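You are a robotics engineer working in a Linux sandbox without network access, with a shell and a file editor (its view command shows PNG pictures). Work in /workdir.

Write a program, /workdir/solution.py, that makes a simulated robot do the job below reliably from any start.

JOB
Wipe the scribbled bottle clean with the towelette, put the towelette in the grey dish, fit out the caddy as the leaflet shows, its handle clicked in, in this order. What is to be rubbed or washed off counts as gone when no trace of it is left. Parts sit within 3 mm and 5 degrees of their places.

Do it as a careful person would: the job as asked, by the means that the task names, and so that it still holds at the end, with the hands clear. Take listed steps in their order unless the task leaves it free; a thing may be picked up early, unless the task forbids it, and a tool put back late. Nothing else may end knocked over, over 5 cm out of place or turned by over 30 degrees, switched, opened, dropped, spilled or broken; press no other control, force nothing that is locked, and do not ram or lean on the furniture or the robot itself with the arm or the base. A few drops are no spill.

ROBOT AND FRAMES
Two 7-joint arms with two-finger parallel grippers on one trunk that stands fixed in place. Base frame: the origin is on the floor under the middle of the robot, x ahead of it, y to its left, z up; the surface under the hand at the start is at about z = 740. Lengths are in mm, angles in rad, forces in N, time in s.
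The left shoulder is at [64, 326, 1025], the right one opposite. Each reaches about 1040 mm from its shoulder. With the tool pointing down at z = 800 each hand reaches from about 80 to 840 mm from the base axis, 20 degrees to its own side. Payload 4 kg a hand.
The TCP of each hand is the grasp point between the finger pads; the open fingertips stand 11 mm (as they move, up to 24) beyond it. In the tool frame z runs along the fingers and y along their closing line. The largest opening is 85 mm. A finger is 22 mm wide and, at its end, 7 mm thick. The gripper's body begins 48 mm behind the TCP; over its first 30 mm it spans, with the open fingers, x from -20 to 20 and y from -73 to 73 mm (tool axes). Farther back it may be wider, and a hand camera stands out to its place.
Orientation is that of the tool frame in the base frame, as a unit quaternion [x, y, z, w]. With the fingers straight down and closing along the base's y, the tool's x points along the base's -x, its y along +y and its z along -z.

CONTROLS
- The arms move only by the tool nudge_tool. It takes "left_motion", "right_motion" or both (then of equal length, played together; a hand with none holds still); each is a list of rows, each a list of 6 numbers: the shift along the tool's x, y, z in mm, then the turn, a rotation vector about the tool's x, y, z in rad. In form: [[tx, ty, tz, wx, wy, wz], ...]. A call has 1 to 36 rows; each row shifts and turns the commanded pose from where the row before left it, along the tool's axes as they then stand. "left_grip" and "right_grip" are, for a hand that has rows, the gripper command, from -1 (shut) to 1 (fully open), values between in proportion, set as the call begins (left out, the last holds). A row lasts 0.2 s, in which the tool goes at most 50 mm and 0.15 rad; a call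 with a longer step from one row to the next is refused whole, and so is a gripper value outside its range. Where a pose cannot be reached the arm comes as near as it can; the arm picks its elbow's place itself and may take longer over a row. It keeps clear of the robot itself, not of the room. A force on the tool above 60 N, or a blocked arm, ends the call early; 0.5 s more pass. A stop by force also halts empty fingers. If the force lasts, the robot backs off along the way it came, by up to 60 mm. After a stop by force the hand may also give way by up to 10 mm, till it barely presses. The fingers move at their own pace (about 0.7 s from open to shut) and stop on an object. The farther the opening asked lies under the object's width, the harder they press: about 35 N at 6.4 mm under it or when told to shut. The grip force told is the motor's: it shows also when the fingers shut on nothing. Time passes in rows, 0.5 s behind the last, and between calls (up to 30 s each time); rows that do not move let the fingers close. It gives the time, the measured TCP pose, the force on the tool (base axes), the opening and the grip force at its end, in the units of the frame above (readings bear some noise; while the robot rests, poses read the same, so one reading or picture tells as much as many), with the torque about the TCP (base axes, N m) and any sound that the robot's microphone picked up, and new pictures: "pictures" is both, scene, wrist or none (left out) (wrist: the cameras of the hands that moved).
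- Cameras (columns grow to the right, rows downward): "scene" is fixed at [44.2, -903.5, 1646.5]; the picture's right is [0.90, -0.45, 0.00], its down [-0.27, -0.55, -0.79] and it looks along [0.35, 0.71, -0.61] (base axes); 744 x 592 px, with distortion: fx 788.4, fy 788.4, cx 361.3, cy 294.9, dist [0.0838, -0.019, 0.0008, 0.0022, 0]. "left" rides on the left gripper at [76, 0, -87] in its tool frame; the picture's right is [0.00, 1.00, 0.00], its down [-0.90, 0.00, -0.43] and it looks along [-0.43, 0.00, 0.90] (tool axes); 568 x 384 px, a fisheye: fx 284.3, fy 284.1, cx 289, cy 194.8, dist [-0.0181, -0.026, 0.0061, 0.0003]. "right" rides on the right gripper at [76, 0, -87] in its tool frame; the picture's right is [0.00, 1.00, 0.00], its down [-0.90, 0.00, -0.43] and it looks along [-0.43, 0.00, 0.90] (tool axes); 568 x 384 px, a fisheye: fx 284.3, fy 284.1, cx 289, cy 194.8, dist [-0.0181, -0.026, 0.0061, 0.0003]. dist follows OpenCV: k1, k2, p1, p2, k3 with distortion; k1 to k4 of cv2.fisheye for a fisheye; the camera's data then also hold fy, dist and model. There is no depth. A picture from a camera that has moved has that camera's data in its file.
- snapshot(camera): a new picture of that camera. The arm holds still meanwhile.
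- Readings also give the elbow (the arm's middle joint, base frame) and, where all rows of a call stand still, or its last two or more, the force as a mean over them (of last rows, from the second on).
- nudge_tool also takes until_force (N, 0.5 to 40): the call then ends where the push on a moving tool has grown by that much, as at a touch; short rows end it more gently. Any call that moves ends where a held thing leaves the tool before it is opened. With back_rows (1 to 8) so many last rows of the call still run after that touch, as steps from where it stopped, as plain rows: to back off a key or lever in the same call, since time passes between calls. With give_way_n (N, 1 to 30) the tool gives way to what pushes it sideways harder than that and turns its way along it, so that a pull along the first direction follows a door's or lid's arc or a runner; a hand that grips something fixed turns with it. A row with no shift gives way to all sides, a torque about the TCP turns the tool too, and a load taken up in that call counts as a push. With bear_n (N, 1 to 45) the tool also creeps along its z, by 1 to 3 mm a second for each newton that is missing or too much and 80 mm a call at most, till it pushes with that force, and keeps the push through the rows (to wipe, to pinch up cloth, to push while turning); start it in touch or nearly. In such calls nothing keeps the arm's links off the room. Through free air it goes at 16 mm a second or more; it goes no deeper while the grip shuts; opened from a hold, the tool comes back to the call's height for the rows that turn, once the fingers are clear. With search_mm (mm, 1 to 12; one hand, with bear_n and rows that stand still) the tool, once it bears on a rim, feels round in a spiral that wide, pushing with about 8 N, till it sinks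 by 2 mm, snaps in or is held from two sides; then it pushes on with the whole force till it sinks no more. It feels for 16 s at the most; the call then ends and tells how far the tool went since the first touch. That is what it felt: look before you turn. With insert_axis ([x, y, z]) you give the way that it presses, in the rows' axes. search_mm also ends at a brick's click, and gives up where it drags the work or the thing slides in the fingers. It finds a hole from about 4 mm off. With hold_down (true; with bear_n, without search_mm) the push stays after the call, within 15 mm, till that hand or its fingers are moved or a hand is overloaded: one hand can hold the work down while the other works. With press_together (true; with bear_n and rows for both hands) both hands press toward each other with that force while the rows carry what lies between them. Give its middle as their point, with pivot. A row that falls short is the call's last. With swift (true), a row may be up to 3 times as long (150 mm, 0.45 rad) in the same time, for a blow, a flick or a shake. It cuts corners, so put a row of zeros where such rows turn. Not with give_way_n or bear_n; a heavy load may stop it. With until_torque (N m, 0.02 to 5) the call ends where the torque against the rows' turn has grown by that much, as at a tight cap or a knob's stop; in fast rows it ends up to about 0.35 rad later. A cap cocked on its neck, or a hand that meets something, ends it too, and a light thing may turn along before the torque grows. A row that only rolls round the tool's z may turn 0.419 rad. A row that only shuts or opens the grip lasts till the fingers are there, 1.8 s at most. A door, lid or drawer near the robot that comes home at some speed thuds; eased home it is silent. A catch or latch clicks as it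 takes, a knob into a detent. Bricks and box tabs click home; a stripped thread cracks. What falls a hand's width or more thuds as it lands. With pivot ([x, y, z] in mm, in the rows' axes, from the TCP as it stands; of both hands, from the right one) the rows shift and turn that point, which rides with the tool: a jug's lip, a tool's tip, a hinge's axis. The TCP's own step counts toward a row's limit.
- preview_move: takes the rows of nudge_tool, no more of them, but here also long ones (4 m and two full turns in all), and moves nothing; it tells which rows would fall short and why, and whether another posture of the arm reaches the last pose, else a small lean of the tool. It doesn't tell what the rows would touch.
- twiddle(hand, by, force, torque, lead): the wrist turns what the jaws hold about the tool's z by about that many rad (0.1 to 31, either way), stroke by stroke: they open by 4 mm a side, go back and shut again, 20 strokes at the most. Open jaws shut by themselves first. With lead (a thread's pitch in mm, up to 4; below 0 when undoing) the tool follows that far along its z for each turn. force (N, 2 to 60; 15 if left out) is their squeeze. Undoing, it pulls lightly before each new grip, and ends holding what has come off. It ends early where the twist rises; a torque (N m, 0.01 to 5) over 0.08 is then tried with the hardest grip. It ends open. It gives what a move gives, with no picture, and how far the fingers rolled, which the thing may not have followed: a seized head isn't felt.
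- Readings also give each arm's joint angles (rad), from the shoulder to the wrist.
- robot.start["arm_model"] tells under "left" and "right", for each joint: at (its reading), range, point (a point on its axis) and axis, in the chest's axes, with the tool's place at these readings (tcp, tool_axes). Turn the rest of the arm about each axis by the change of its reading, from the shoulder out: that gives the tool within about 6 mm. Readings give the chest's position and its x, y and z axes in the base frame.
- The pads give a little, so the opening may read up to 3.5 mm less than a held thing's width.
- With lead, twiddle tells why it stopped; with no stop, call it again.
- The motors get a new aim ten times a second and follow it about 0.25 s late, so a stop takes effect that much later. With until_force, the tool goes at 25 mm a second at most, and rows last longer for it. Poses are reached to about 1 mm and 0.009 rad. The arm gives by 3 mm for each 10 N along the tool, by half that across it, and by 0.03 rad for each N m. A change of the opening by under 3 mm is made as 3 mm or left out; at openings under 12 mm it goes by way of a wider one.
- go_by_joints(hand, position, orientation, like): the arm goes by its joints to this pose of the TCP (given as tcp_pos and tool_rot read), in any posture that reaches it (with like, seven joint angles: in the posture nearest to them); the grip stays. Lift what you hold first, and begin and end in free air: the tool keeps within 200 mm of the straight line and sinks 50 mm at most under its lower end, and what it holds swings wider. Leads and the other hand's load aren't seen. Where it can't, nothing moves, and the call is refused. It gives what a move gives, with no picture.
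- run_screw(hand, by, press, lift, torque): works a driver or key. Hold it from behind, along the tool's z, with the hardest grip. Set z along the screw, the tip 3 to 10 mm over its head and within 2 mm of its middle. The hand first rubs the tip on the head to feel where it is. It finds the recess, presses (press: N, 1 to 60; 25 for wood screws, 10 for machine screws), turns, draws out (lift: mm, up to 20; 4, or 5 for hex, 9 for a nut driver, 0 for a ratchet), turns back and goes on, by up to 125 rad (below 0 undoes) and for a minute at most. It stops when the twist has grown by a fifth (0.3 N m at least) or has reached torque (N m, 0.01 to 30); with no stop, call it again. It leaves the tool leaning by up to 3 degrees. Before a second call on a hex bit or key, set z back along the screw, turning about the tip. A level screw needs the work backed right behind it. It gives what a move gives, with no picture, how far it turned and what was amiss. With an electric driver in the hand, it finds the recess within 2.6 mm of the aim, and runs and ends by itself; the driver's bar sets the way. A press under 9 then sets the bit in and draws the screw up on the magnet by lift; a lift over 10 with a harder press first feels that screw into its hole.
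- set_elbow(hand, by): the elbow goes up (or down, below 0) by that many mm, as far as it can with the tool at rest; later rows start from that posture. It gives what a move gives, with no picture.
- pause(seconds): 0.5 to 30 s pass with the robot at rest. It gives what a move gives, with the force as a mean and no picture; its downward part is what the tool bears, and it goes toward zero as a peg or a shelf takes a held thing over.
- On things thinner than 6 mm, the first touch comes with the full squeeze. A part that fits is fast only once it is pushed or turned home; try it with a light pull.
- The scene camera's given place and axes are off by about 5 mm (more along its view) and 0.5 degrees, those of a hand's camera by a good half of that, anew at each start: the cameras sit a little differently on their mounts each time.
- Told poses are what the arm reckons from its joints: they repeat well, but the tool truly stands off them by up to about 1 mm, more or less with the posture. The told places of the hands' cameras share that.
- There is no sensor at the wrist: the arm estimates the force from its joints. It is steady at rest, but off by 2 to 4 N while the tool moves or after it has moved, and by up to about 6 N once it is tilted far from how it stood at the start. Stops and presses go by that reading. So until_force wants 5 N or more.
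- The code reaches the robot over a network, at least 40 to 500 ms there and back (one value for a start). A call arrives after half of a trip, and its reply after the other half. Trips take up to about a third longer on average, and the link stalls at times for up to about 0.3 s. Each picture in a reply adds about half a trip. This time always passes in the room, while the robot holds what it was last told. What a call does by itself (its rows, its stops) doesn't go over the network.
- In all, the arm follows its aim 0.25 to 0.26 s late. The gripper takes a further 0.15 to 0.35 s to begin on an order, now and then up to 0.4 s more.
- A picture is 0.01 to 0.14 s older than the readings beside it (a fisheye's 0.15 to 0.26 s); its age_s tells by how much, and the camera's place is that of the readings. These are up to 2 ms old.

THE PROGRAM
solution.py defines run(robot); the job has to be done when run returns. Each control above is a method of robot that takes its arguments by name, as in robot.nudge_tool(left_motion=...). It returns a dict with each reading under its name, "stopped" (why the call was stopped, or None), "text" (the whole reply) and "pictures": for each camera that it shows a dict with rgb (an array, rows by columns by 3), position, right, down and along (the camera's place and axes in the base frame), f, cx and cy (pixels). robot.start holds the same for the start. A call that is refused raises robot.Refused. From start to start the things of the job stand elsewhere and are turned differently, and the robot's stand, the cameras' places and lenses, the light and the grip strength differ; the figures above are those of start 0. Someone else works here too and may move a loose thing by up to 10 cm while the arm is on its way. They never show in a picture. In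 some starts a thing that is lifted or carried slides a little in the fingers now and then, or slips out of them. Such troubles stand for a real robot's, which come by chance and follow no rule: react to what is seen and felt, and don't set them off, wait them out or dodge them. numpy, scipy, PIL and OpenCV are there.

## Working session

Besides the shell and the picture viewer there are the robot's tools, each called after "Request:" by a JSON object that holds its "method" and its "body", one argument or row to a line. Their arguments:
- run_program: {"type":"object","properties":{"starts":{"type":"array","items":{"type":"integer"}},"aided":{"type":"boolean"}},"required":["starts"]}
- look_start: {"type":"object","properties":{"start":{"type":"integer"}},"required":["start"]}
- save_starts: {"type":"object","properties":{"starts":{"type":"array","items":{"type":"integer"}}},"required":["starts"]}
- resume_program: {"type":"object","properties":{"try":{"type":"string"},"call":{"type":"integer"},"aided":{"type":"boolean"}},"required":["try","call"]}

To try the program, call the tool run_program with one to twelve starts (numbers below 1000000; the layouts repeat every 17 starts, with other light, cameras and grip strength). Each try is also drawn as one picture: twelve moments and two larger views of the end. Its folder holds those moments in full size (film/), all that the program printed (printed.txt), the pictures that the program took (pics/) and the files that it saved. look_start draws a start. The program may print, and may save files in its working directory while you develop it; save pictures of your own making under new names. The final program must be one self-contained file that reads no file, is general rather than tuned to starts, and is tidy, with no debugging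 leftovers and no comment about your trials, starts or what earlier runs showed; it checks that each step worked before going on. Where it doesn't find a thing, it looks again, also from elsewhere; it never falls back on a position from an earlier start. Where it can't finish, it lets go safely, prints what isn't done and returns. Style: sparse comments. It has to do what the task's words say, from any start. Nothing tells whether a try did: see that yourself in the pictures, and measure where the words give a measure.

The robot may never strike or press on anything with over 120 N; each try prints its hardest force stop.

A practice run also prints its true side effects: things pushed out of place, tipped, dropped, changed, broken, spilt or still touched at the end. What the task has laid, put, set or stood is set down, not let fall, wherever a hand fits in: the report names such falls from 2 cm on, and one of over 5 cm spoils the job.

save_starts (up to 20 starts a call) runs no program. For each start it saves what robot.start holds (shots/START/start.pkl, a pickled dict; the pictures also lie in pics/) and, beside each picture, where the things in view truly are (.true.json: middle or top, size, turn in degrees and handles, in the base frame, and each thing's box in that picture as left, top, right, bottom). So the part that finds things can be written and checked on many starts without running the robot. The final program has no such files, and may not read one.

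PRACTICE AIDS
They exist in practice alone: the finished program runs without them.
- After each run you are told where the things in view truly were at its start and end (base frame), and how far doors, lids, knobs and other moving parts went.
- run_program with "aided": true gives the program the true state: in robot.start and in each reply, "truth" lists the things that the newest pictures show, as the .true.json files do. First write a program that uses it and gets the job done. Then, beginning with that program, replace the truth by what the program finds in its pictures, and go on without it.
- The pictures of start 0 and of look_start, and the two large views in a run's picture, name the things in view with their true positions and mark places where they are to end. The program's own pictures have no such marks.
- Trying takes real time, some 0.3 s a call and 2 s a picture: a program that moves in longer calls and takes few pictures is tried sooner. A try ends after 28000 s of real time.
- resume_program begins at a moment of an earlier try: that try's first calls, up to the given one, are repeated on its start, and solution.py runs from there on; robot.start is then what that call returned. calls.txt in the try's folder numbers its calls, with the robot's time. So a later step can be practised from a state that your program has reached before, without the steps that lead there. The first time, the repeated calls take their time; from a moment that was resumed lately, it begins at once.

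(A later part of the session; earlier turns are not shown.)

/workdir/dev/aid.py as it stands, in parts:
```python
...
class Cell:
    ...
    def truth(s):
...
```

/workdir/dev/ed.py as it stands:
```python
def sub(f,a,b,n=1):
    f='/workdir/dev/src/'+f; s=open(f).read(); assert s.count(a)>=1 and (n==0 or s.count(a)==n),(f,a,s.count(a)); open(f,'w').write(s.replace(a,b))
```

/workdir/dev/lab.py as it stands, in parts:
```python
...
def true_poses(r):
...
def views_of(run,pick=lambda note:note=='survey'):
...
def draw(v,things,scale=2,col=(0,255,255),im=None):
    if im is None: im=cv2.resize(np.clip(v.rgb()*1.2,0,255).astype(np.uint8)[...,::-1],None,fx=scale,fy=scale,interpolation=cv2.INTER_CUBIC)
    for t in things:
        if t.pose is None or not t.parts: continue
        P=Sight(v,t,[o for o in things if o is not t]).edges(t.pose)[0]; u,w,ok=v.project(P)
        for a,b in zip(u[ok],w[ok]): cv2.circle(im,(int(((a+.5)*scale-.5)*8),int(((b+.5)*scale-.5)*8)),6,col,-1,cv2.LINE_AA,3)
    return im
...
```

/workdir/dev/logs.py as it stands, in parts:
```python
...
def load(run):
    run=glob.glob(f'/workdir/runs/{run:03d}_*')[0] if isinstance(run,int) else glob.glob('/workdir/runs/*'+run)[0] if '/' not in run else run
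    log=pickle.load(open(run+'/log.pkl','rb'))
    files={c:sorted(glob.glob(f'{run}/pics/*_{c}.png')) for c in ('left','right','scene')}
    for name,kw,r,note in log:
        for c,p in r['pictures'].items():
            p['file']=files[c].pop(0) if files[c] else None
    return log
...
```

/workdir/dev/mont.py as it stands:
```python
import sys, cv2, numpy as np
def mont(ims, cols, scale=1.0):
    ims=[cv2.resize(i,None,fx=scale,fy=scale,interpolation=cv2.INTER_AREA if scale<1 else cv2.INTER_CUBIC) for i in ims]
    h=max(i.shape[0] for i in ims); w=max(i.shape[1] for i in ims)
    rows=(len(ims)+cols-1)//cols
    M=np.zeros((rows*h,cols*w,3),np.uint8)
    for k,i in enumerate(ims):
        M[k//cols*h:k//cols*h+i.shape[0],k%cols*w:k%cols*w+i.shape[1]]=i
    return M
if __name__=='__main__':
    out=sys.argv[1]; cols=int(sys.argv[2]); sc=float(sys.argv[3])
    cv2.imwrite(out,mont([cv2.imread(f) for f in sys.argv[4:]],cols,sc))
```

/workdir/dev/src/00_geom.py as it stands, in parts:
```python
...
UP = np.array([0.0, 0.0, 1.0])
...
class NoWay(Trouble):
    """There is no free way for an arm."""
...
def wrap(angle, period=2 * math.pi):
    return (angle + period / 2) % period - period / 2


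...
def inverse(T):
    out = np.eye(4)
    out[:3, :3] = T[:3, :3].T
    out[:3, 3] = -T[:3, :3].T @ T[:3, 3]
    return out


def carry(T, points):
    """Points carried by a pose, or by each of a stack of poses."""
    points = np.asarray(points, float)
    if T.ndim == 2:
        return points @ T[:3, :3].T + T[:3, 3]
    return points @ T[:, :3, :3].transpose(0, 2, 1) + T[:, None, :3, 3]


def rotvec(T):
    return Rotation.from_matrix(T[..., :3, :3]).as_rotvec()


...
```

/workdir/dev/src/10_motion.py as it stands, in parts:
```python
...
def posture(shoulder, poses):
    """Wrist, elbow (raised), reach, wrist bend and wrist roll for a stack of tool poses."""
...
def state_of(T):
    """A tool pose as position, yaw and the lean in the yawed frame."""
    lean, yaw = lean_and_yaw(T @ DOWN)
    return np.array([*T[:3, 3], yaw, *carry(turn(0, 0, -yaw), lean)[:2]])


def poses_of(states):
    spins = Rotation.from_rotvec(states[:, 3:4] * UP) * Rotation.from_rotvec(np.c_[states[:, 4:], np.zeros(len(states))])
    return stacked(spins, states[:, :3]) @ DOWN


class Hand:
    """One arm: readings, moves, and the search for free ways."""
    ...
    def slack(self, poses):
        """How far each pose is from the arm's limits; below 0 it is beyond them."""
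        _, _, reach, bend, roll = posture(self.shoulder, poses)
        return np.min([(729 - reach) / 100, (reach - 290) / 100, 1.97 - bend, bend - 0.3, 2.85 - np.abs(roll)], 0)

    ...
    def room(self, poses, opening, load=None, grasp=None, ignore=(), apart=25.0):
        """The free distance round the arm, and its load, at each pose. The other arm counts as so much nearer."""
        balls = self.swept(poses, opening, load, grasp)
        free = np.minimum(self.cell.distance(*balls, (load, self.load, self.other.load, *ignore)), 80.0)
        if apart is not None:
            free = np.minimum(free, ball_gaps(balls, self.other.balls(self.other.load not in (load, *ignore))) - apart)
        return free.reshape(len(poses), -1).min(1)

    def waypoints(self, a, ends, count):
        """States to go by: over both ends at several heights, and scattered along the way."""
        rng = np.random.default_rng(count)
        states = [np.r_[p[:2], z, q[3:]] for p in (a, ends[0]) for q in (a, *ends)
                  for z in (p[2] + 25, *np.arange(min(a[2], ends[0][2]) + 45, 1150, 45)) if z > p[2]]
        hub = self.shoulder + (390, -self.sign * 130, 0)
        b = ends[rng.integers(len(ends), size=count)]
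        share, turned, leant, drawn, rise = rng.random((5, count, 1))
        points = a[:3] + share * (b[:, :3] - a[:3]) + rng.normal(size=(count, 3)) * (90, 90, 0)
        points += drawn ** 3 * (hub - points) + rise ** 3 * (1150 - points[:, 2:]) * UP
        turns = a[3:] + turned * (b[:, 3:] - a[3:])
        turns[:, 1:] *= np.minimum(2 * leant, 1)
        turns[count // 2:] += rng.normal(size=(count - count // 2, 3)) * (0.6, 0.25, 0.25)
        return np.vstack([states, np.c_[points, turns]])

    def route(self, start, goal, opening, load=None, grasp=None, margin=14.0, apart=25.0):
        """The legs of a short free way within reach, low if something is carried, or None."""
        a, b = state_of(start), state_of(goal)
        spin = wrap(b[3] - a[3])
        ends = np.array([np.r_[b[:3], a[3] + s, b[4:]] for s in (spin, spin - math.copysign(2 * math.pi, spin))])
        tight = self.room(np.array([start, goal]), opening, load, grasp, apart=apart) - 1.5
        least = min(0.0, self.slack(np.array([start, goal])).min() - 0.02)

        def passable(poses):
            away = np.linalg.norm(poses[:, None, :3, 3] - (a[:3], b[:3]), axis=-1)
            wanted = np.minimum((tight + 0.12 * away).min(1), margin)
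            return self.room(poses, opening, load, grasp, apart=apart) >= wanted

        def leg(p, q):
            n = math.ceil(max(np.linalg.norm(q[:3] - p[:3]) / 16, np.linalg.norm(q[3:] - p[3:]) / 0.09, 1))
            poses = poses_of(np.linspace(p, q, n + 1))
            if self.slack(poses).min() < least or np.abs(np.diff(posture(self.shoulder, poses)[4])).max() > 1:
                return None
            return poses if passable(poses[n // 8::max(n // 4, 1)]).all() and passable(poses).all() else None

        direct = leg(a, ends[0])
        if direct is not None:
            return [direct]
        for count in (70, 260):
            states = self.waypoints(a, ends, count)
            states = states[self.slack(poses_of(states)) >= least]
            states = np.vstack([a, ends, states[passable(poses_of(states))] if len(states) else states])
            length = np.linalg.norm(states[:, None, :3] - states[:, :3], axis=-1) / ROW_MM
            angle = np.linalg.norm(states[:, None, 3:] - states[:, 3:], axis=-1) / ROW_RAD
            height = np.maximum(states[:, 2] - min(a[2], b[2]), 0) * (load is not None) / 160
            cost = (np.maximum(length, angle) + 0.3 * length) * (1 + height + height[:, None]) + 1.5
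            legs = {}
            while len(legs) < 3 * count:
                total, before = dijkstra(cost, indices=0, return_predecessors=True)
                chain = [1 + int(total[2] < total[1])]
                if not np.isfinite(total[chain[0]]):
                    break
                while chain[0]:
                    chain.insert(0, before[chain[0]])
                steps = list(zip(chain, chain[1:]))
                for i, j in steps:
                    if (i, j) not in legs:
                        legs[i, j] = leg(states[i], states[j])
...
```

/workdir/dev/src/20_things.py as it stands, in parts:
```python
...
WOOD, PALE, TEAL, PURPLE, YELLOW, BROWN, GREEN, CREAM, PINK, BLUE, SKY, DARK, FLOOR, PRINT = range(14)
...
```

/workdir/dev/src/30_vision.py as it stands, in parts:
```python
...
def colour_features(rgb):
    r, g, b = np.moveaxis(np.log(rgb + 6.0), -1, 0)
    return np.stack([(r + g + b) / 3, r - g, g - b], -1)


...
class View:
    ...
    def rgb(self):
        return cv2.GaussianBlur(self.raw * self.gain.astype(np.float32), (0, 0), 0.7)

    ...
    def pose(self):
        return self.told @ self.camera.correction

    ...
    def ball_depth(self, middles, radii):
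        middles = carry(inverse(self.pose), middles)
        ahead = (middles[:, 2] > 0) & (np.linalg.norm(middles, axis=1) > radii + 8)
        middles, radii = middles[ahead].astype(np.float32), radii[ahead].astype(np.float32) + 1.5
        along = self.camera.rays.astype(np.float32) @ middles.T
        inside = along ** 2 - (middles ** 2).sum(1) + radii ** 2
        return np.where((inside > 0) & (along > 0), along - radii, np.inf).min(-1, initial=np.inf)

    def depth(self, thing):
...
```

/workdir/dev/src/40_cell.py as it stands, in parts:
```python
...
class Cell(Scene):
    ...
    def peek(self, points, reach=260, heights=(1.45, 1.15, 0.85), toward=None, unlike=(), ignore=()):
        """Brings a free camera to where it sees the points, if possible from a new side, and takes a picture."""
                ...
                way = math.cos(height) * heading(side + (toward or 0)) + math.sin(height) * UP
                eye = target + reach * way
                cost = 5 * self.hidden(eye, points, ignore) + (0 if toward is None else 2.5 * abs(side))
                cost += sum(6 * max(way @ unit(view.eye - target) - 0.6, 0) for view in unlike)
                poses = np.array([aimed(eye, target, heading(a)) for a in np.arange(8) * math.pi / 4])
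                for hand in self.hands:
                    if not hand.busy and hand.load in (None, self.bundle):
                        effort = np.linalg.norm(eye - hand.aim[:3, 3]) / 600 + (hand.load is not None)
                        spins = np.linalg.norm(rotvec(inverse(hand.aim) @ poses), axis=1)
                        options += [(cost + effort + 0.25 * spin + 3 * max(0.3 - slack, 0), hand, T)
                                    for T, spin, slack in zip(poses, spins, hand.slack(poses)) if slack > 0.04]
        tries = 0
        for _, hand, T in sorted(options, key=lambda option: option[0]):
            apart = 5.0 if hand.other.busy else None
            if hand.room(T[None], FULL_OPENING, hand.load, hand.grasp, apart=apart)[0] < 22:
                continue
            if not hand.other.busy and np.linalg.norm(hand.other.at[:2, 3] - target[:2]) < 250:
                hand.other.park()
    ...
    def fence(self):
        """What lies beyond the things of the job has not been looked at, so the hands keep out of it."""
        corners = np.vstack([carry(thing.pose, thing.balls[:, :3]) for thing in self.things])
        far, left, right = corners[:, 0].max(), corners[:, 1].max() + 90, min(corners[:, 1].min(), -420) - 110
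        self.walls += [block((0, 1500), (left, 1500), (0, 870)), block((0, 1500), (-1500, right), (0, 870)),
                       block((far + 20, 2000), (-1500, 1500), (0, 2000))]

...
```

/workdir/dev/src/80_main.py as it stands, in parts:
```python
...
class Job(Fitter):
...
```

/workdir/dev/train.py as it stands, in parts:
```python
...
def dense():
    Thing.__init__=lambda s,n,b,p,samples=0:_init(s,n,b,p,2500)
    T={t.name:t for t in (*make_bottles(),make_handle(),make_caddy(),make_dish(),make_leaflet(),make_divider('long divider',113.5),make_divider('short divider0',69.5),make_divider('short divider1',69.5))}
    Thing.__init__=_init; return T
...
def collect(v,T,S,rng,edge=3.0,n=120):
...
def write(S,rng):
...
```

View /tmp/a.png

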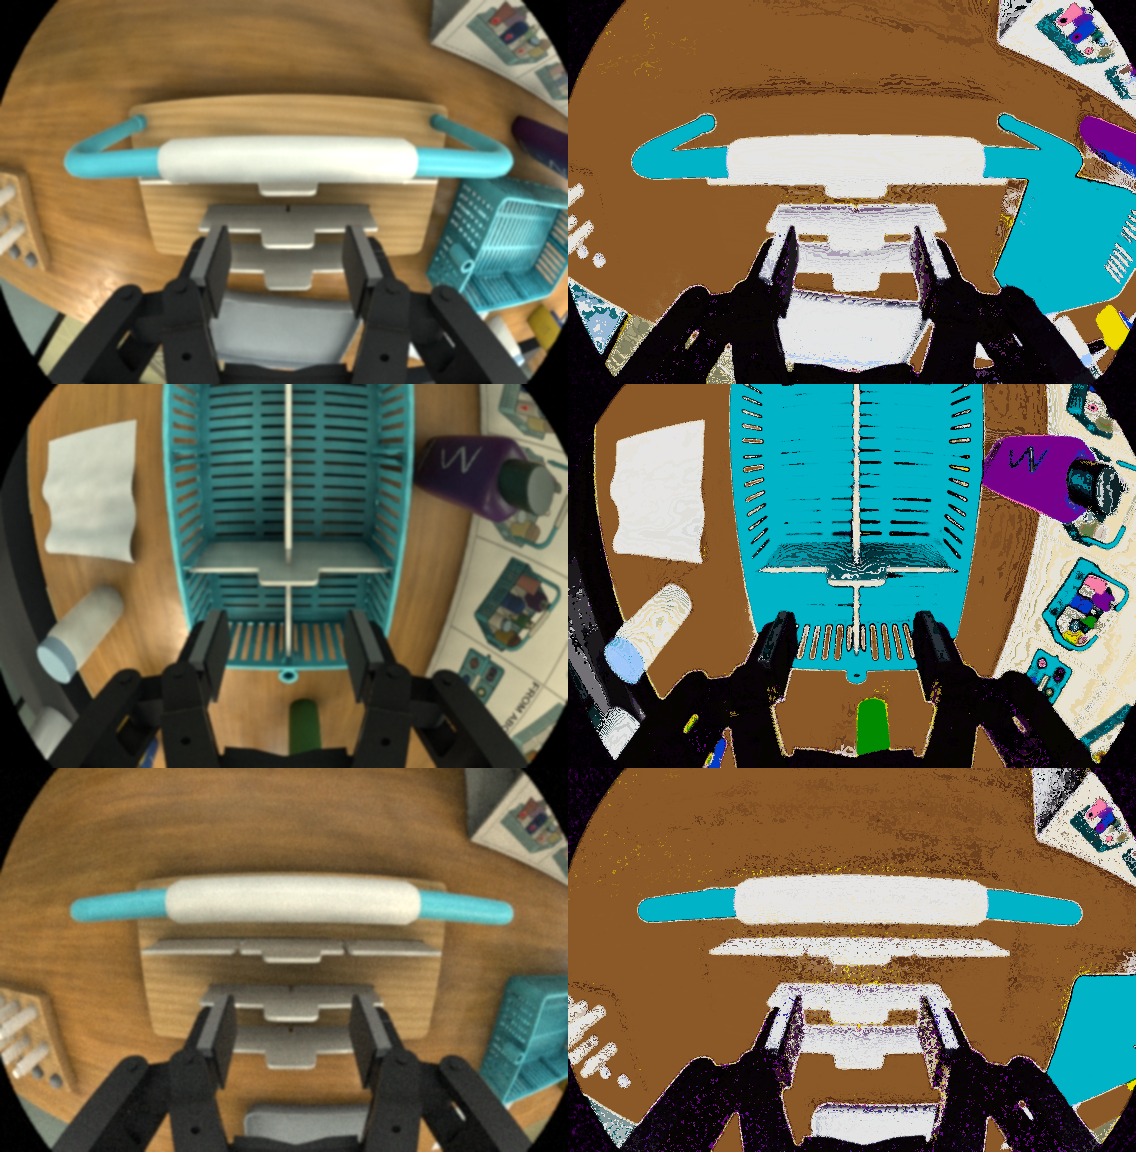

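```bash
cd /workdir/dev; cat train.py; python3 logs.py 012_start3 38 50 | cut -c1-170;  python3 logs.py 012_start2 62 69 | cut -c1-170; python3 - <<'E'
import sys; sys.path.insert(0,'/workdir/dev')
from lab import *
ims=[]
for run,idx in (('012_start0',(21,36,64)),('012_start1',(21,)),('010_start5',(13,)),('011_start17',(5,))):
    vs=views_of(run,lambda n:True)
    for v in vs:
        if v.call in idx:
            im=draw(v,[],1); m=cv2.resize(np.isfinite(v.robot).astype(np.uint8),None,fx=4,fy=4,interpolation=cv2.INTER_NEAREST)
            im=np.clip(im*1.6,0,255).astype(np.uint8); im[m>0,2]=200; ims.append(im)
cv2.imwrite('/tmp/a.png',mont(ims,3,.8))
E
```

```text
from lab import *
from scipy.spatial import cKDTree
_init=Thing.__init__
def dense():
    Thing.__init__=lambda s,n,b,p,samples=0:_init(s,n,b,p,2500)
    T={t.name:t for t in (*make_bottles(),make_handle(),make_caddy(),make_dish(),make_leaflet(),make_divider('long divider',113.5),make_divider('short divider0',69.5),make_divider('short divider1',69.5))}
    Thing.__init__=_init; return T
def outline(t,v):
    eye=carry(inverse(t.pose),v.eye); d=unit(eye-t.edge_points); f=(t.edge_faces[...,:3]*d[:,None]).sum(-1)
    k=(f[:,0]*f[:,1]<0)|((f.min(1)>0)&(t.edge_faces[:,0,3]!=t.edge_faces[:,1,3]))
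    return carry(t.pose,np.vstack([t.edge_points[k]+s*t.edge_runs[k] for s in (-.33,0,.33)]))
def collect(v,T,S,rng,edge=3.0,n=120):
    im=v.rgb(); live=[t for t in T.values() if t.pose is not None]
    def add(c,u,w,n=n):
        if len(u): k=rng.permutation(len(u))[:n]; S[c].append(im[(w[k]+.5).astype(int),(u[k]+.5).astype(int)])
    def clear(P,skip):
        u,w,ok=v.project(P); d=np.linalg.norm(P-v.eye,axis=1); D=v.robot
        for o in live:
            if o is not skip: D=np.minimum(D,v.depth(o))
        D=cv2.erode(np.minimum(D,1e5).astype(np.float32),np.ones((3,3)))
        return u,w,ok&(D[(w/4).astype(int),(u/4).astype(int)]>d)
    for t in live:
        P=carry(t.pose,t.points); eye=carry(inverse(t.pose),v.eye); d=unit(eye-t.points)
        u,w,ok=clear(P,t); ok&=(d*t.normals).sum(1)>.2
        ok&=box_hits(eye,-d,t.boxes,-.5,.3)>np.linalg.norm(eye-t.points,axis=1)-8
        a,b,k=v.project(outline(t,v))
        if k.sum()<3 or not ok.any(): continue
        ok&=cKDTree(np.c_[a[k],b[k]]).query(np.c_[u,w])[0]>edge
        px=im[(w+.5).astype(int),(u+.5).astype(int)]
        if t.name=='leaflet': continue
        if t.name=='caddy': ok&=px[:,1]>1.15*px[:,0]
        if 'divider' in t.name: ok&=px[:,0]<1.7*px[:,2]
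        for c in set(t.colours): k=ok&(t.colours==c); add(c,u[k],w[k])
    if 'dish' in v.truth:
        dx,dy=v.truth['dish'][:2,3]; tw=v.truth.get('towelette',np.eye(4))[:3,3]
        P=np.c_[rng.uniform(dx-95,dx+330,900),rng.uniform(dy-800,dy+200,900),np.full(900,740.)]
        u,w,ok=clear(P,None); ok&=np.abs(P-tw).max(1)>85; add(WOOD,u[ok],w[ok],300)
        P=tw+rng.uniform(-45,45,(60,3))*(1,1,0); u,w,ok=clear(P,None); add(PALE,u[ok],w[ok])
        P=np.c_[rng.uniform(dx-350,dx-150,300),rng.uniform(dy-800,dy+200,300),np.full(300,740.)]
        u,w,ok=clear(P,None); px=im[(w+.5).astype(int),(u+.5).astype(int)]; ok&=(px[:,1]>1.25*px[:,2])&(px[:,0]<1.25*px[:,1]); add(FLOOR,u[ok],w[ok])
    m=cv2.erode((v.robot<130).astype(np.uint8),np.ones((7,7)))*v.camera.lit; w,u=np.nonzero(m); px=im[w*4,u*4]; k=px[:,1]<55; add(DARK,u[k]*4.,w[k]*4.,30)
def fit(X,k,rng,nu=12):
    from scipy.cluster.vq import kmeans2
    m,l=kmeans2(X*(1,2,2),k,minit='++',seed=1); m/=(1,2,2); C=[np.cov(X.T)/k]*k; p=np.ones(k)/k
    for it in range(40):
        Q=np.array([np.einsum('ni,ij,nj->n',X-m[j],np.linalg.inv(C[j]),X-m[j]) for j in range(k)])
        L=np.array([p[j]/np.sqrt(np.linalg.det(C[j]))*(1+Q[j]/nu)**(-(nu+3)/2) for j in range(k)])
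        R=L/(L.sum(0)+0.3); W=R*(nu+3)/(nu+Q); p=R.sum(1)/R.sum()
        m=W@X/W.sum(1)[:,None]; C=[(W[j][:,None]*(X-m[j])).T@(X-m[j])/R[j].sum()+np.diag([.06,.012,.02])**2 for j in range(k)]
    return p,m,C
CN='WOOD PALE TEAL PURPLE YELLOW BROWN GREEN CREAM PINK BLUE SKY DARK FLOOR'.split()
def write(S,rng):
    K=dict(WOOD=3,PALE=3,TEAL=2,PURPLE=2,YELLOW=2,BROWN=2,GREEN=2,CREAM=1,PINK=2,BLUE=2,SKY=1,DARK=2,FLOOR=1)
    prior=dict(WOOD=5,PALE=2.5,TEAL=2,BROWN=.6,CREAM=.3,SKY=.4,FLOOR=.3,DARK=.7); rows=[]
    for c,n in enumerate(CN):
        X=colour_features(np.vstack(S[c])); X=X[rng.permutation(len(X))[:20000]]; p,m,C=fit(X,K[n],rng)
        print(n,len(X),np.median(np.vstack(S[c]),0),p,m.round(2).tolist())
        for j in range(K[n]):
            root=np.linalg.cholesky(np.linalg.inv(C[j])[::-1,::-1])[::-1,::-1]
            rows.append(f"    ({n}, {p[j]*prior.get(n,1):.2f}, "+', '.join(f'{x:.3f}' for x in m[j])+', '+', '.join(f'{x:.2f}' for x in root[np.triu_indices(3)])+'),')
    open('/workdir/dev/src/25_palette.py','w').write("\n\n# Colour classes as mixtures: class, weight, mean features, root of the inverse covariance.\nPALETTE = [\n"+'\n'.join(rows)+'\n]\n')
if __name__=='__main__':
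    T=dense(); S=[[] for _ in range(13)]; rng=np.random.default_rng(0)
    for run,pick in [(r,lambda n:n=='survey') for r in SURVEYS]+[('008_start16',lambda n:n!=''),('007_start5',lambda n:n.startswith('hover')),('009_start0',lambda n:n.startswith(('hover','placed')))]:
        vs=views_of(run,pick)
        for v in vs:
            if pick('side')==False and v.note=='survey': v.truth=vs[-1].truth
            for n,t in T.items(): t.pose=v.truth.get(n)
            collect(v,T,S,rng)
    pickle.dump(S,open('/tmp/S.pkl','wb')); write(S,rng)
38 nudge l 1 {'pictures': 'wrist'} t 106.9 [652.3, 418.9, 889.0] F [-1.9, 0.4, 0.5] w 52.4 0.1  take long divider 
39 nudge l 1 {} t 108.0 [651.7, 420.3, 890.0] F [-1.2, -0.3, -0.4] w 52.4 0.0  take long divider 
40 nudge l 4 {'until_force': 8} t 111.4 [670.6, 416.7, 827.3] F [-1.1, 0.9, 0.6] w 52.4 0.1  take long divider 
41 nudge l 1 {'left_grip': -1.0} t 113.5 [671.1, 416.3, 827.6] F [-1.6, -0.2, 0.3] w 38.0 28.5  close_on  
42 nudge l 3 {} t 114.9 [671.2, 416.0, 858.3] F [-1.0, 2.0, -0.9] w 0.0 23.2 stopped in row 3 (left hand): the held thing left the tool; the comman take long divider 
43 nudge l 4 {} t 116.6 [650.1, 420.6, 925.1] F [0.3, -0.2, 0.2] w 0.0 23.2  recover  
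44 nudge l 6 {'left_grip': 1.0} t 118.7 [593.1, 475.7, 973.8] F [-1.7, -1.0, 0.9] w 85.1 0.1  locate long divider 
45 nudge l 1 {'pictures': 'wrist'} t 119.7 [593.0, 476.1, 974.1] F [-1.5, -1.4, 0.9] w 85.1 0.1  locate long divider 
46 nudge l 10 {} t 152.6 [429.9, 459.7, 1070.0] F [-0.7, 0.5, 0.6] w 85.1 0.0  let_go  
62 nudge l 13 {} t 160.0 [429.8, 460.2, 1070.1] F [-0.8, -0.5, 0.2] w 52.7 0.1  locate first short divider 
63 nudge r 13 {'right_grip': 1.0} t 163.5 [651.4, -49.3, 967.5] F [1.0, -2.3, 1.1] w 85.3 0.2  locate first short divider 
64 nudge r 1 {'pictures': 'wrist'} t 164.5 [651.1, -49.8, 967.9] F [0.1, -2.0, 0.0] w 85.3 0.0  locate first short divider 
65 nudge r 13 {} t 168.7 [430.0, -461.3, 1069.8] F [0.9, -1.0, -0.4] w 85.3 0.1  locate first short divider 
66 nudge l 11 {'left_grip': 1.0} t 176.4 [599.0, 122.3, 970.1] F [-0.8, -0.9, 0.5] w 85.3 0.2  locate first short divider 
67 nudge l 1 {'pictures': 'wrist'} t 177.5 [598.9, 122.8, 970.3] F [-0.9, -0.9, 0.5] w 85.3 0.0  locate first short divider 
68 nudge l 11 {} t 184.2 [430.0, 459.3, 1069.3] F [0.3, -1.9, 0.2] w 85.3 0.1  locate first short divider 
```

View /tmp/a.png

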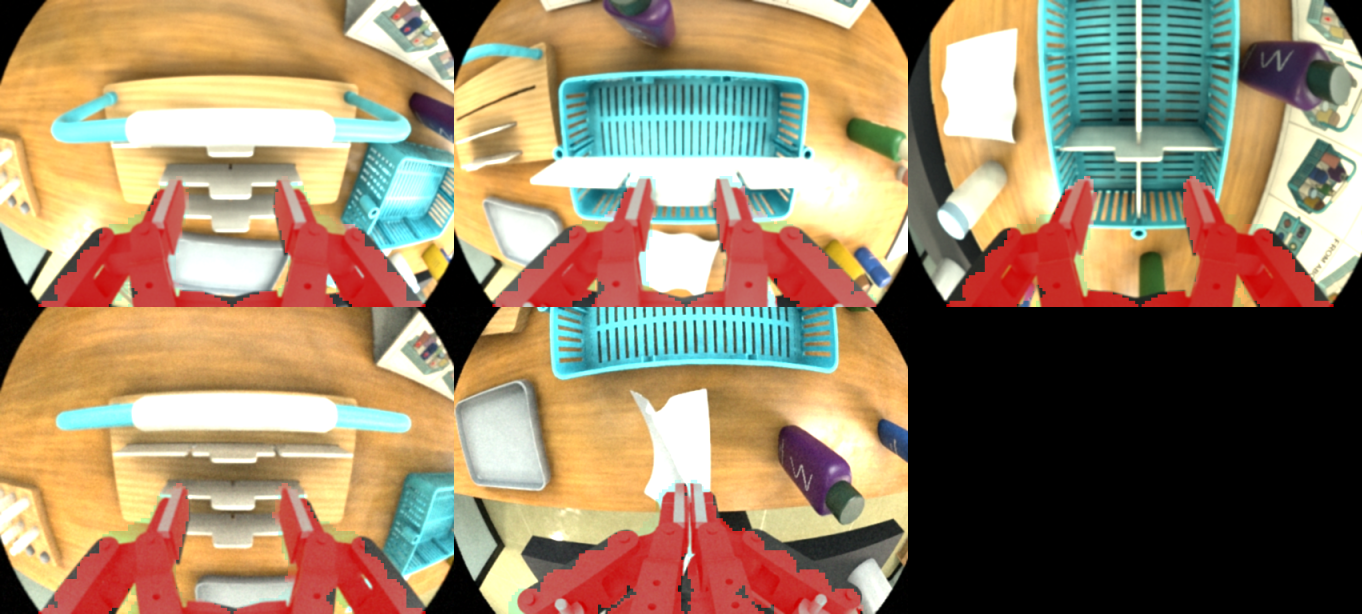

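```bash
cd /workdir/dev; cat > /tmp/t.py <<'E'
import sys; sys.path.insert(0,'/workdir/dev/t')
from plan import *
import lab
log=load('012_start3'); truth={}
for n,kw,r,note in log[:46]:
    truth.update(true_poses(r))
for p in log[0][2]['pictures'].values():
    if p['file']: rgb(p)
J=Job(types.SimpleNamespace(start=log[0][2]))
for e in log[:46]: J.reply.update(e[2])
for t in J.things: t.pose=truth.get(t.name)
J.fence(); J.dividers[0].pose=None
for h in J.hands: h.aim=h.at
vs=views_of('012_start3',lambda n:True)
def tv(hand,goal,w=None):
    t0=time.time(); r=hand.route(hand.aim,goal,85.3); print(hand.side,goal[:3,3],'slack',hand.slack(np.array([hand.aim,goal])),'room',hand.room(np.array([hand.aim,goal]),85.3),'roll',posture(hand.shoulder,np.array([hand.aim,goal]))[4],'bend',posture(hand.shoulder,np.array([hand.aim,goal]))[3],state_of(hand.aim),state_of(goal),r and len(r),time.time()-t0); raise NoWay('x')
Hand.travel=tv
target=np.array([678,414,790.]); cloud = target + np.array([(0, 0, 0), (50, 0, 0), (-50, 0, 0), (0, 50, 0), (0, -50, 0)])
t0=time.time()
try: J.peek(cloud,310,unlike=vs[-1:])
except Trouble as e: print(e)
print(time.time()-t0)
E
python3 /tmp/t.py
```

```text
left [661.55 309.96 974.23] slack [0.47 0.54] room [80.   70.44] roll [ 2.38 -2.04] bend [0.95 1.43] [593.   476.1  974.1    0.07  -0.33  -0.38] [661.55 309.96 974.23   0.72   0.33  -0.38] None 0.7513778209686279
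left [616.07 328.8  974.23] slack [0.47 0.65] room [80. 80.] roll [ 2.38 -0.94] bend [0.95 0.95] [593.   476.1  974.1    0.07  -0.33  -0.38] [616.07 328.8  974.23   1.64  -0.33  -0.38] None 0.7943458557128906
left [585.36 317.53 954.76] slack [0.47 0.48] room [80. 80.] roll [2.38 0.27] bend [0.95 0.78] [593.   476.1  974.1    0.07  -0.33  -0.38] [585.36 317.53 954.76   2.35  -0.68   0.  ] None 0.8313031196594238
left [681.47 367.34 996.99] slack [0.47 0.37] room [80. 80.] roll [ 2.38 -2.33] bend [0.95 1.6 ] [593.   476.1  974.1    0.07  -0.33  -0.38] [681.47 367.34 996.99   0.77   0.17  -0.13] None 0.7639877796173096
no camera gets a view of the place
3.215607166290283
```

```bash
cd /workdir/dev; python3 - <<'E'
from ed import sub
s=open('src/10_motion.py').read()
a=s.index('    def waypoints(self, a, ends, count):'); b=s.index("        tight = self.room(np.array([start, goal])")
s=s[:a]+'''    def unwound(self, states):
        """The states with their yaws on the branch on which the wrist's roll stays within its range."""
        states = np.array(states)
        wrist, _, _, _, roll = posture(self.shoulder, poses_of(states))
        level = np.arctan2(*(wrist - self.shoulder).T[1::-1]) + math.pi + roll
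        states[:, 3] = level + wrap(states[:, 3] - level)
        return states

    def waypoints(self, a, b, count):
        """States to go by: over both ends at several heights, and scattered along the way."""
        rng = np.random.default_rng(count)
        states = [np.r_[p[:2], z, q[3:]] for p in (a, b) for q in (a, b)
                  for z in (p[2] + 25, *np.arange(min(a[2], b[2]) + 45, 1150, 45)) if z > p[2]]
        hub = self.shoulder + (390, -self.sign * 130, 0)
        share, turned, leant, drawn, rise = rng.random((5, count, 1))
        points = a[:3] + share * (b[:3] - a[:3]) + rng.normal(size=(count, 3)) * (90, 90, 0)
        points += drawn ** 3 * (hub - points) + rise ** 3 * (1150 - points[:, 2:]) * UP
        turns = a[3:] + turned * (b[3:] - a[3:])
        turns[:, 1:] *= np.clip(3 * leant - 1, 0, 1)
        turns[count // 2:] += rng.normal(size=(count - count // 2, 3)) * (0.6, 0.25, 0.25)
        return self.unwound(np.vstack([*states, np.c_[points, turns]]))

    def route(self, start, goal, opening, load=None, grasp=None, margin=14.0, apart=25.0):
        """The legs of a short free way within reach, low if something is carried, or None."""
        a, b = self.unwound([state_of(start), state_of(goal)])
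'''+s[b:]
open('src/10_motion.py','w').write(s)
sub('10_motion.py','''        direct = leg(a, ends[0])
''','''        direct = leg(a, np.r_[b[:3], a[3] + wrap(b[3] - a[3]), b[4:]])
''')
sub('10_motion.py','self.waypoints(a, ends, count)','self.waypoints(a, b, count)')
sub('10_motion.py','np.vstack([a, ends, states','np.vstack([a, b, states')
sub('10_motion.py','chain = [1 + int(total[2] < total[1])]','chain = [1]')
sub('40_cell.py','''                        spins = np.linalg.norm(rotvec(inverse(hand.aim) @ poses), axis=1)
''','''                        rolls = posture(hand.shoulder, np.array([hand.aim, *poses]))[4]
                        spins = np.abs(rolls[1:] - rolls[0])
''')
sub('30_vision.py','''        return np.where((inside > 0) & (along > 0), along - radii, np.inf).min(-1, initial=np.inf)
''','''        depth = np.where((inside > 0) & (along > 0), along - radii, np.inf).min(-1, initial=np.inf)
        behind_fingers = np.arange(len(depth))[:, None] > 0.72 * len(depth)
        return np.where(behind_fingers, ndimage.minimum_filter(depth, 7), depth)
''')
E
python3 /tmp/t.py
cat > t/tint.py <<'E'
import sys; sys.path.insert(0,'/workdir/dev')
from train import *
T=dense(); T['first short divider']=T.pop('short divider0'); T['second short divider']=T.pop('short divider1')
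for k,t in T.items(): t.name=k
S=[[] for _ in range(13)]; rng=np.random.default_rng(0); C=[]
for run in ('012_start0','012_start2','009_start0'):
    for v in views_of(run,lambda n:True):
        if 'caddy' not in v.truth: continue
        for n,t in T.items():
            t.pose=v.truth.get(n)
            if 'divider' in n and t.pose is not None and (np.abs(carry(inverse(v.truth['caddy']),t.pose[:3,3]))>(60,20,8)).any(): t.pose=None
        S1=[[] for _ in range(13)]; v.truth={}
        keep={n:t for n,t in T.items() if 'divider' in n or n=='caddy'}
        collect(v,keep,S1,rng,2.5,400); S[PALE]+=S1[PALE]; S[TEAL]+=S1[TEAL]
X=colour_features(np.vstack(S[PALE])); Y=colour_features(np.vstack(S[TEAL])); print(len(X),len(Y))
for Z in (X,Y): print(np.percentile(Z,(2,10,25,50,75,90,98),axis=0).T)
im=np.zeros((500,1000,3),np.uint8)
for Z,c in ((Y[:8000],(200,180,0)),(X[:8000],(255,255,255))):
    for z in Z:
        cv2.circle(im,(int(400+z[1]*300),int(500-(z[0]-2)*130)),0,c); cv2.circle(im,(int(750+z[2]*400),int(500-(z[0]-2)*130)),0,c)
cv2.imwrite('/tmp/a.png',im); pickle.dump((X,Y),open('/tmp/tint.pkl','wb'))
E
python3 t/tint.py; cat src/25_palette.py
```

```text
left [590.4  266.83 915.3 ] slack [0.47 0.82] room [80.   77.13] roll [2.38 1.96] bend [0.95 1.15] [593.   476.1  974.1    0.07  -0.33  -0.38] [590.4  266.83 915.3   -2.52  -0.37   0.88] 1 0.010517358779907227
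left [635.88 247.99 915.3 ] slack [0.47 0.24] room [80.   58.21] roll [2.38 2.61] bend [0.95 1.48] [593.   476.1  974.1    0.07  -0.33  -0.38] [635.88 247.99 915.3   -1.41   0.37   0.88] 1 0.008781909942626953
left [576.65 296.51 934.77] slack [0.47 0.6 ] room [80. 80.] roll [2.38 1.19] bend [0.95 0.9 ] [593.   476.1  974.1    0.07  -0.33  -0.38] [576.65 296.51 934.77   2.96  -0.71   0.43] 2 0.02764439582824707
left [649.05 289.05 959.07] slack [0.47 0.59] room [80.   72.87] roll [2.38 2.22] bend [0.95 1.38] [593.   476.1  974.1    0.07  -0.33  -0.38] [649.05 289.05 959.07  -1.51   0.18   0.64] 1 0.00809478759765625
no camera gets a view of the place
0.13112354278564453
22921 30212
[[ 4.01  4.27  4.47  4.7   4.86  4.99  5.14]
 [-0.54 -0.21 -0.17 -0.13 -0.08 -0.05 -0.01]
 [-0.01  0.03  0.04  0.06  0.08  0.11  0.14]]
[[ 3.65  3.99  4.18  4.37  4.56  4.74  4.93]
 [-0.99 -0.85 -0.75 -0.65 -0.55 -0.43 -0.22]
 [-0.09 -0.06 -0.04 -0.02  0.01  0.05  0.1 ]]


# Colour classes as mixtures: class, weight, mean features, root of the inverse covariance.
PALETTE = [
    (WOOD, 3.78, 4.495, 0.277, 0.548, 6.91, 0.50, 1.29, 38.34, -26.35, 20.04),
    (WOOD, 0.97, 4.689, 0.217, 0.401, 5.02, 2.57, 2.50, 31.81, -16.39, 17.60),
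    (WOOD, 0.25, 4.286, 0.221, 0.448, 4.49, 1.22, 1.93, 23.55, -23.88, 18.72),
    (PALE, 0.49, 5.193, -0.004, 0.084, 7.79, 1.68, 0.65, 37.15, -31.79, 27.67),
    (PALE, 0.64, 4.883, -0.054, 0.035, 5.79, -2.16, -0.03, 39.59, -19.31, 29.57),
    (PALE, 1.37, 4.584, 0.049, 0.166, 3.95, 1.35, 1.60, 25.59, -24.48, 27.16),
    (TEAL, 0.60, 4.391, -0.506, 0.032, 4.62, -1.56, 0.23, 5.66, -5.74, 21.28),
    (TEAL, 1.40, 4.602, -0.664, -0.017, 4.19, -1.83, 0.30, 10.58, -6.14, 27.66),
    (PURPLE, 0.24, 3.840, 0.231, -0.243, 2.76, 0.24, -0.40, 6.97, 6.30, 7.02),
    (PURPLE, 0.76, 3.785, 0.498, -0.391, 4.78, 2.82, 1.63, 13.09, 12.04, 7.37),
    (YELLOW, 0.96, 4.097, 0.196, 1.212, 4.87, 1.92, 2.35, 32.54, -9.22, 10.23),
    (YELLOW, 0.04, 3.831, 0.101, 0.465, 3.40, -4.41, -1.45, 17.34, -20.46, 7.52),
    (BROWN, 0.12, 3.869, 0.311, 0.534, 5.47, 2.46, 0.40, 26.43, -8.52, 11.83),
    (BROWN, 0.48, 4.348, 0.250, 0.341, 4.10, 5.53, 2.14, 31.74, -29.27, 23.28),
    (GREEN, 0.65, 3.818, -0.444, 0.614, 4.52, 2.09, 3.41, 13.98, -6.34, 18.72),
    (GREEN, 0.35, 4.013, -0.260, 0.576, 4.94, 1.07, 3.90, 8.31, -2.81, 14.19),
    (CREAM, 0.30, 4.952, 0.028, 0.210, 3.84, 0.75, 3.11, 28.46, -15.11, 29.36),
    (PINK, 0.86, 4.478, 0.349, 0.183, 5.23, 1.30, 2.88, 31.59, -7.56, 26.06),
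    (PINK, 0.14, 4.421, 0.274, 0.169, 4.98, 0.01, 0.71, 25.84, -11.17, 22.40),
    (BLUE, 0.75, 4.042, -0.334, -0.379, 4.21, 0.76, 0.66, 10.45, -8.05, 22.51),
    (BLUE, 0.25, 4.237, -0.095, -0.234, 3.38, 0.71, -1.47, 11.47, -13.15, 17.40),
    (SKY, 0.40, 5.008, -0.159, -0.035, 5.26, -0.30, 0.40, 31.09, -18.09, 32.81),
    (DARK, 0.39, 3.551, -0.029, 0.051, 3.21, -0.36, 0.35, 24.40, -9.90, 21.09),
    (DARK, 0.31, 4.024, -0.144, 0.172, 3.05, -1.54, 2.17, 18.66, -5.35, 23.42),
    (FLOOR, 0.30, 4.641, 0.018, 0.302, 5.49, -1.11, -0.31, 40.80, -23.47, 27.45),
]
```

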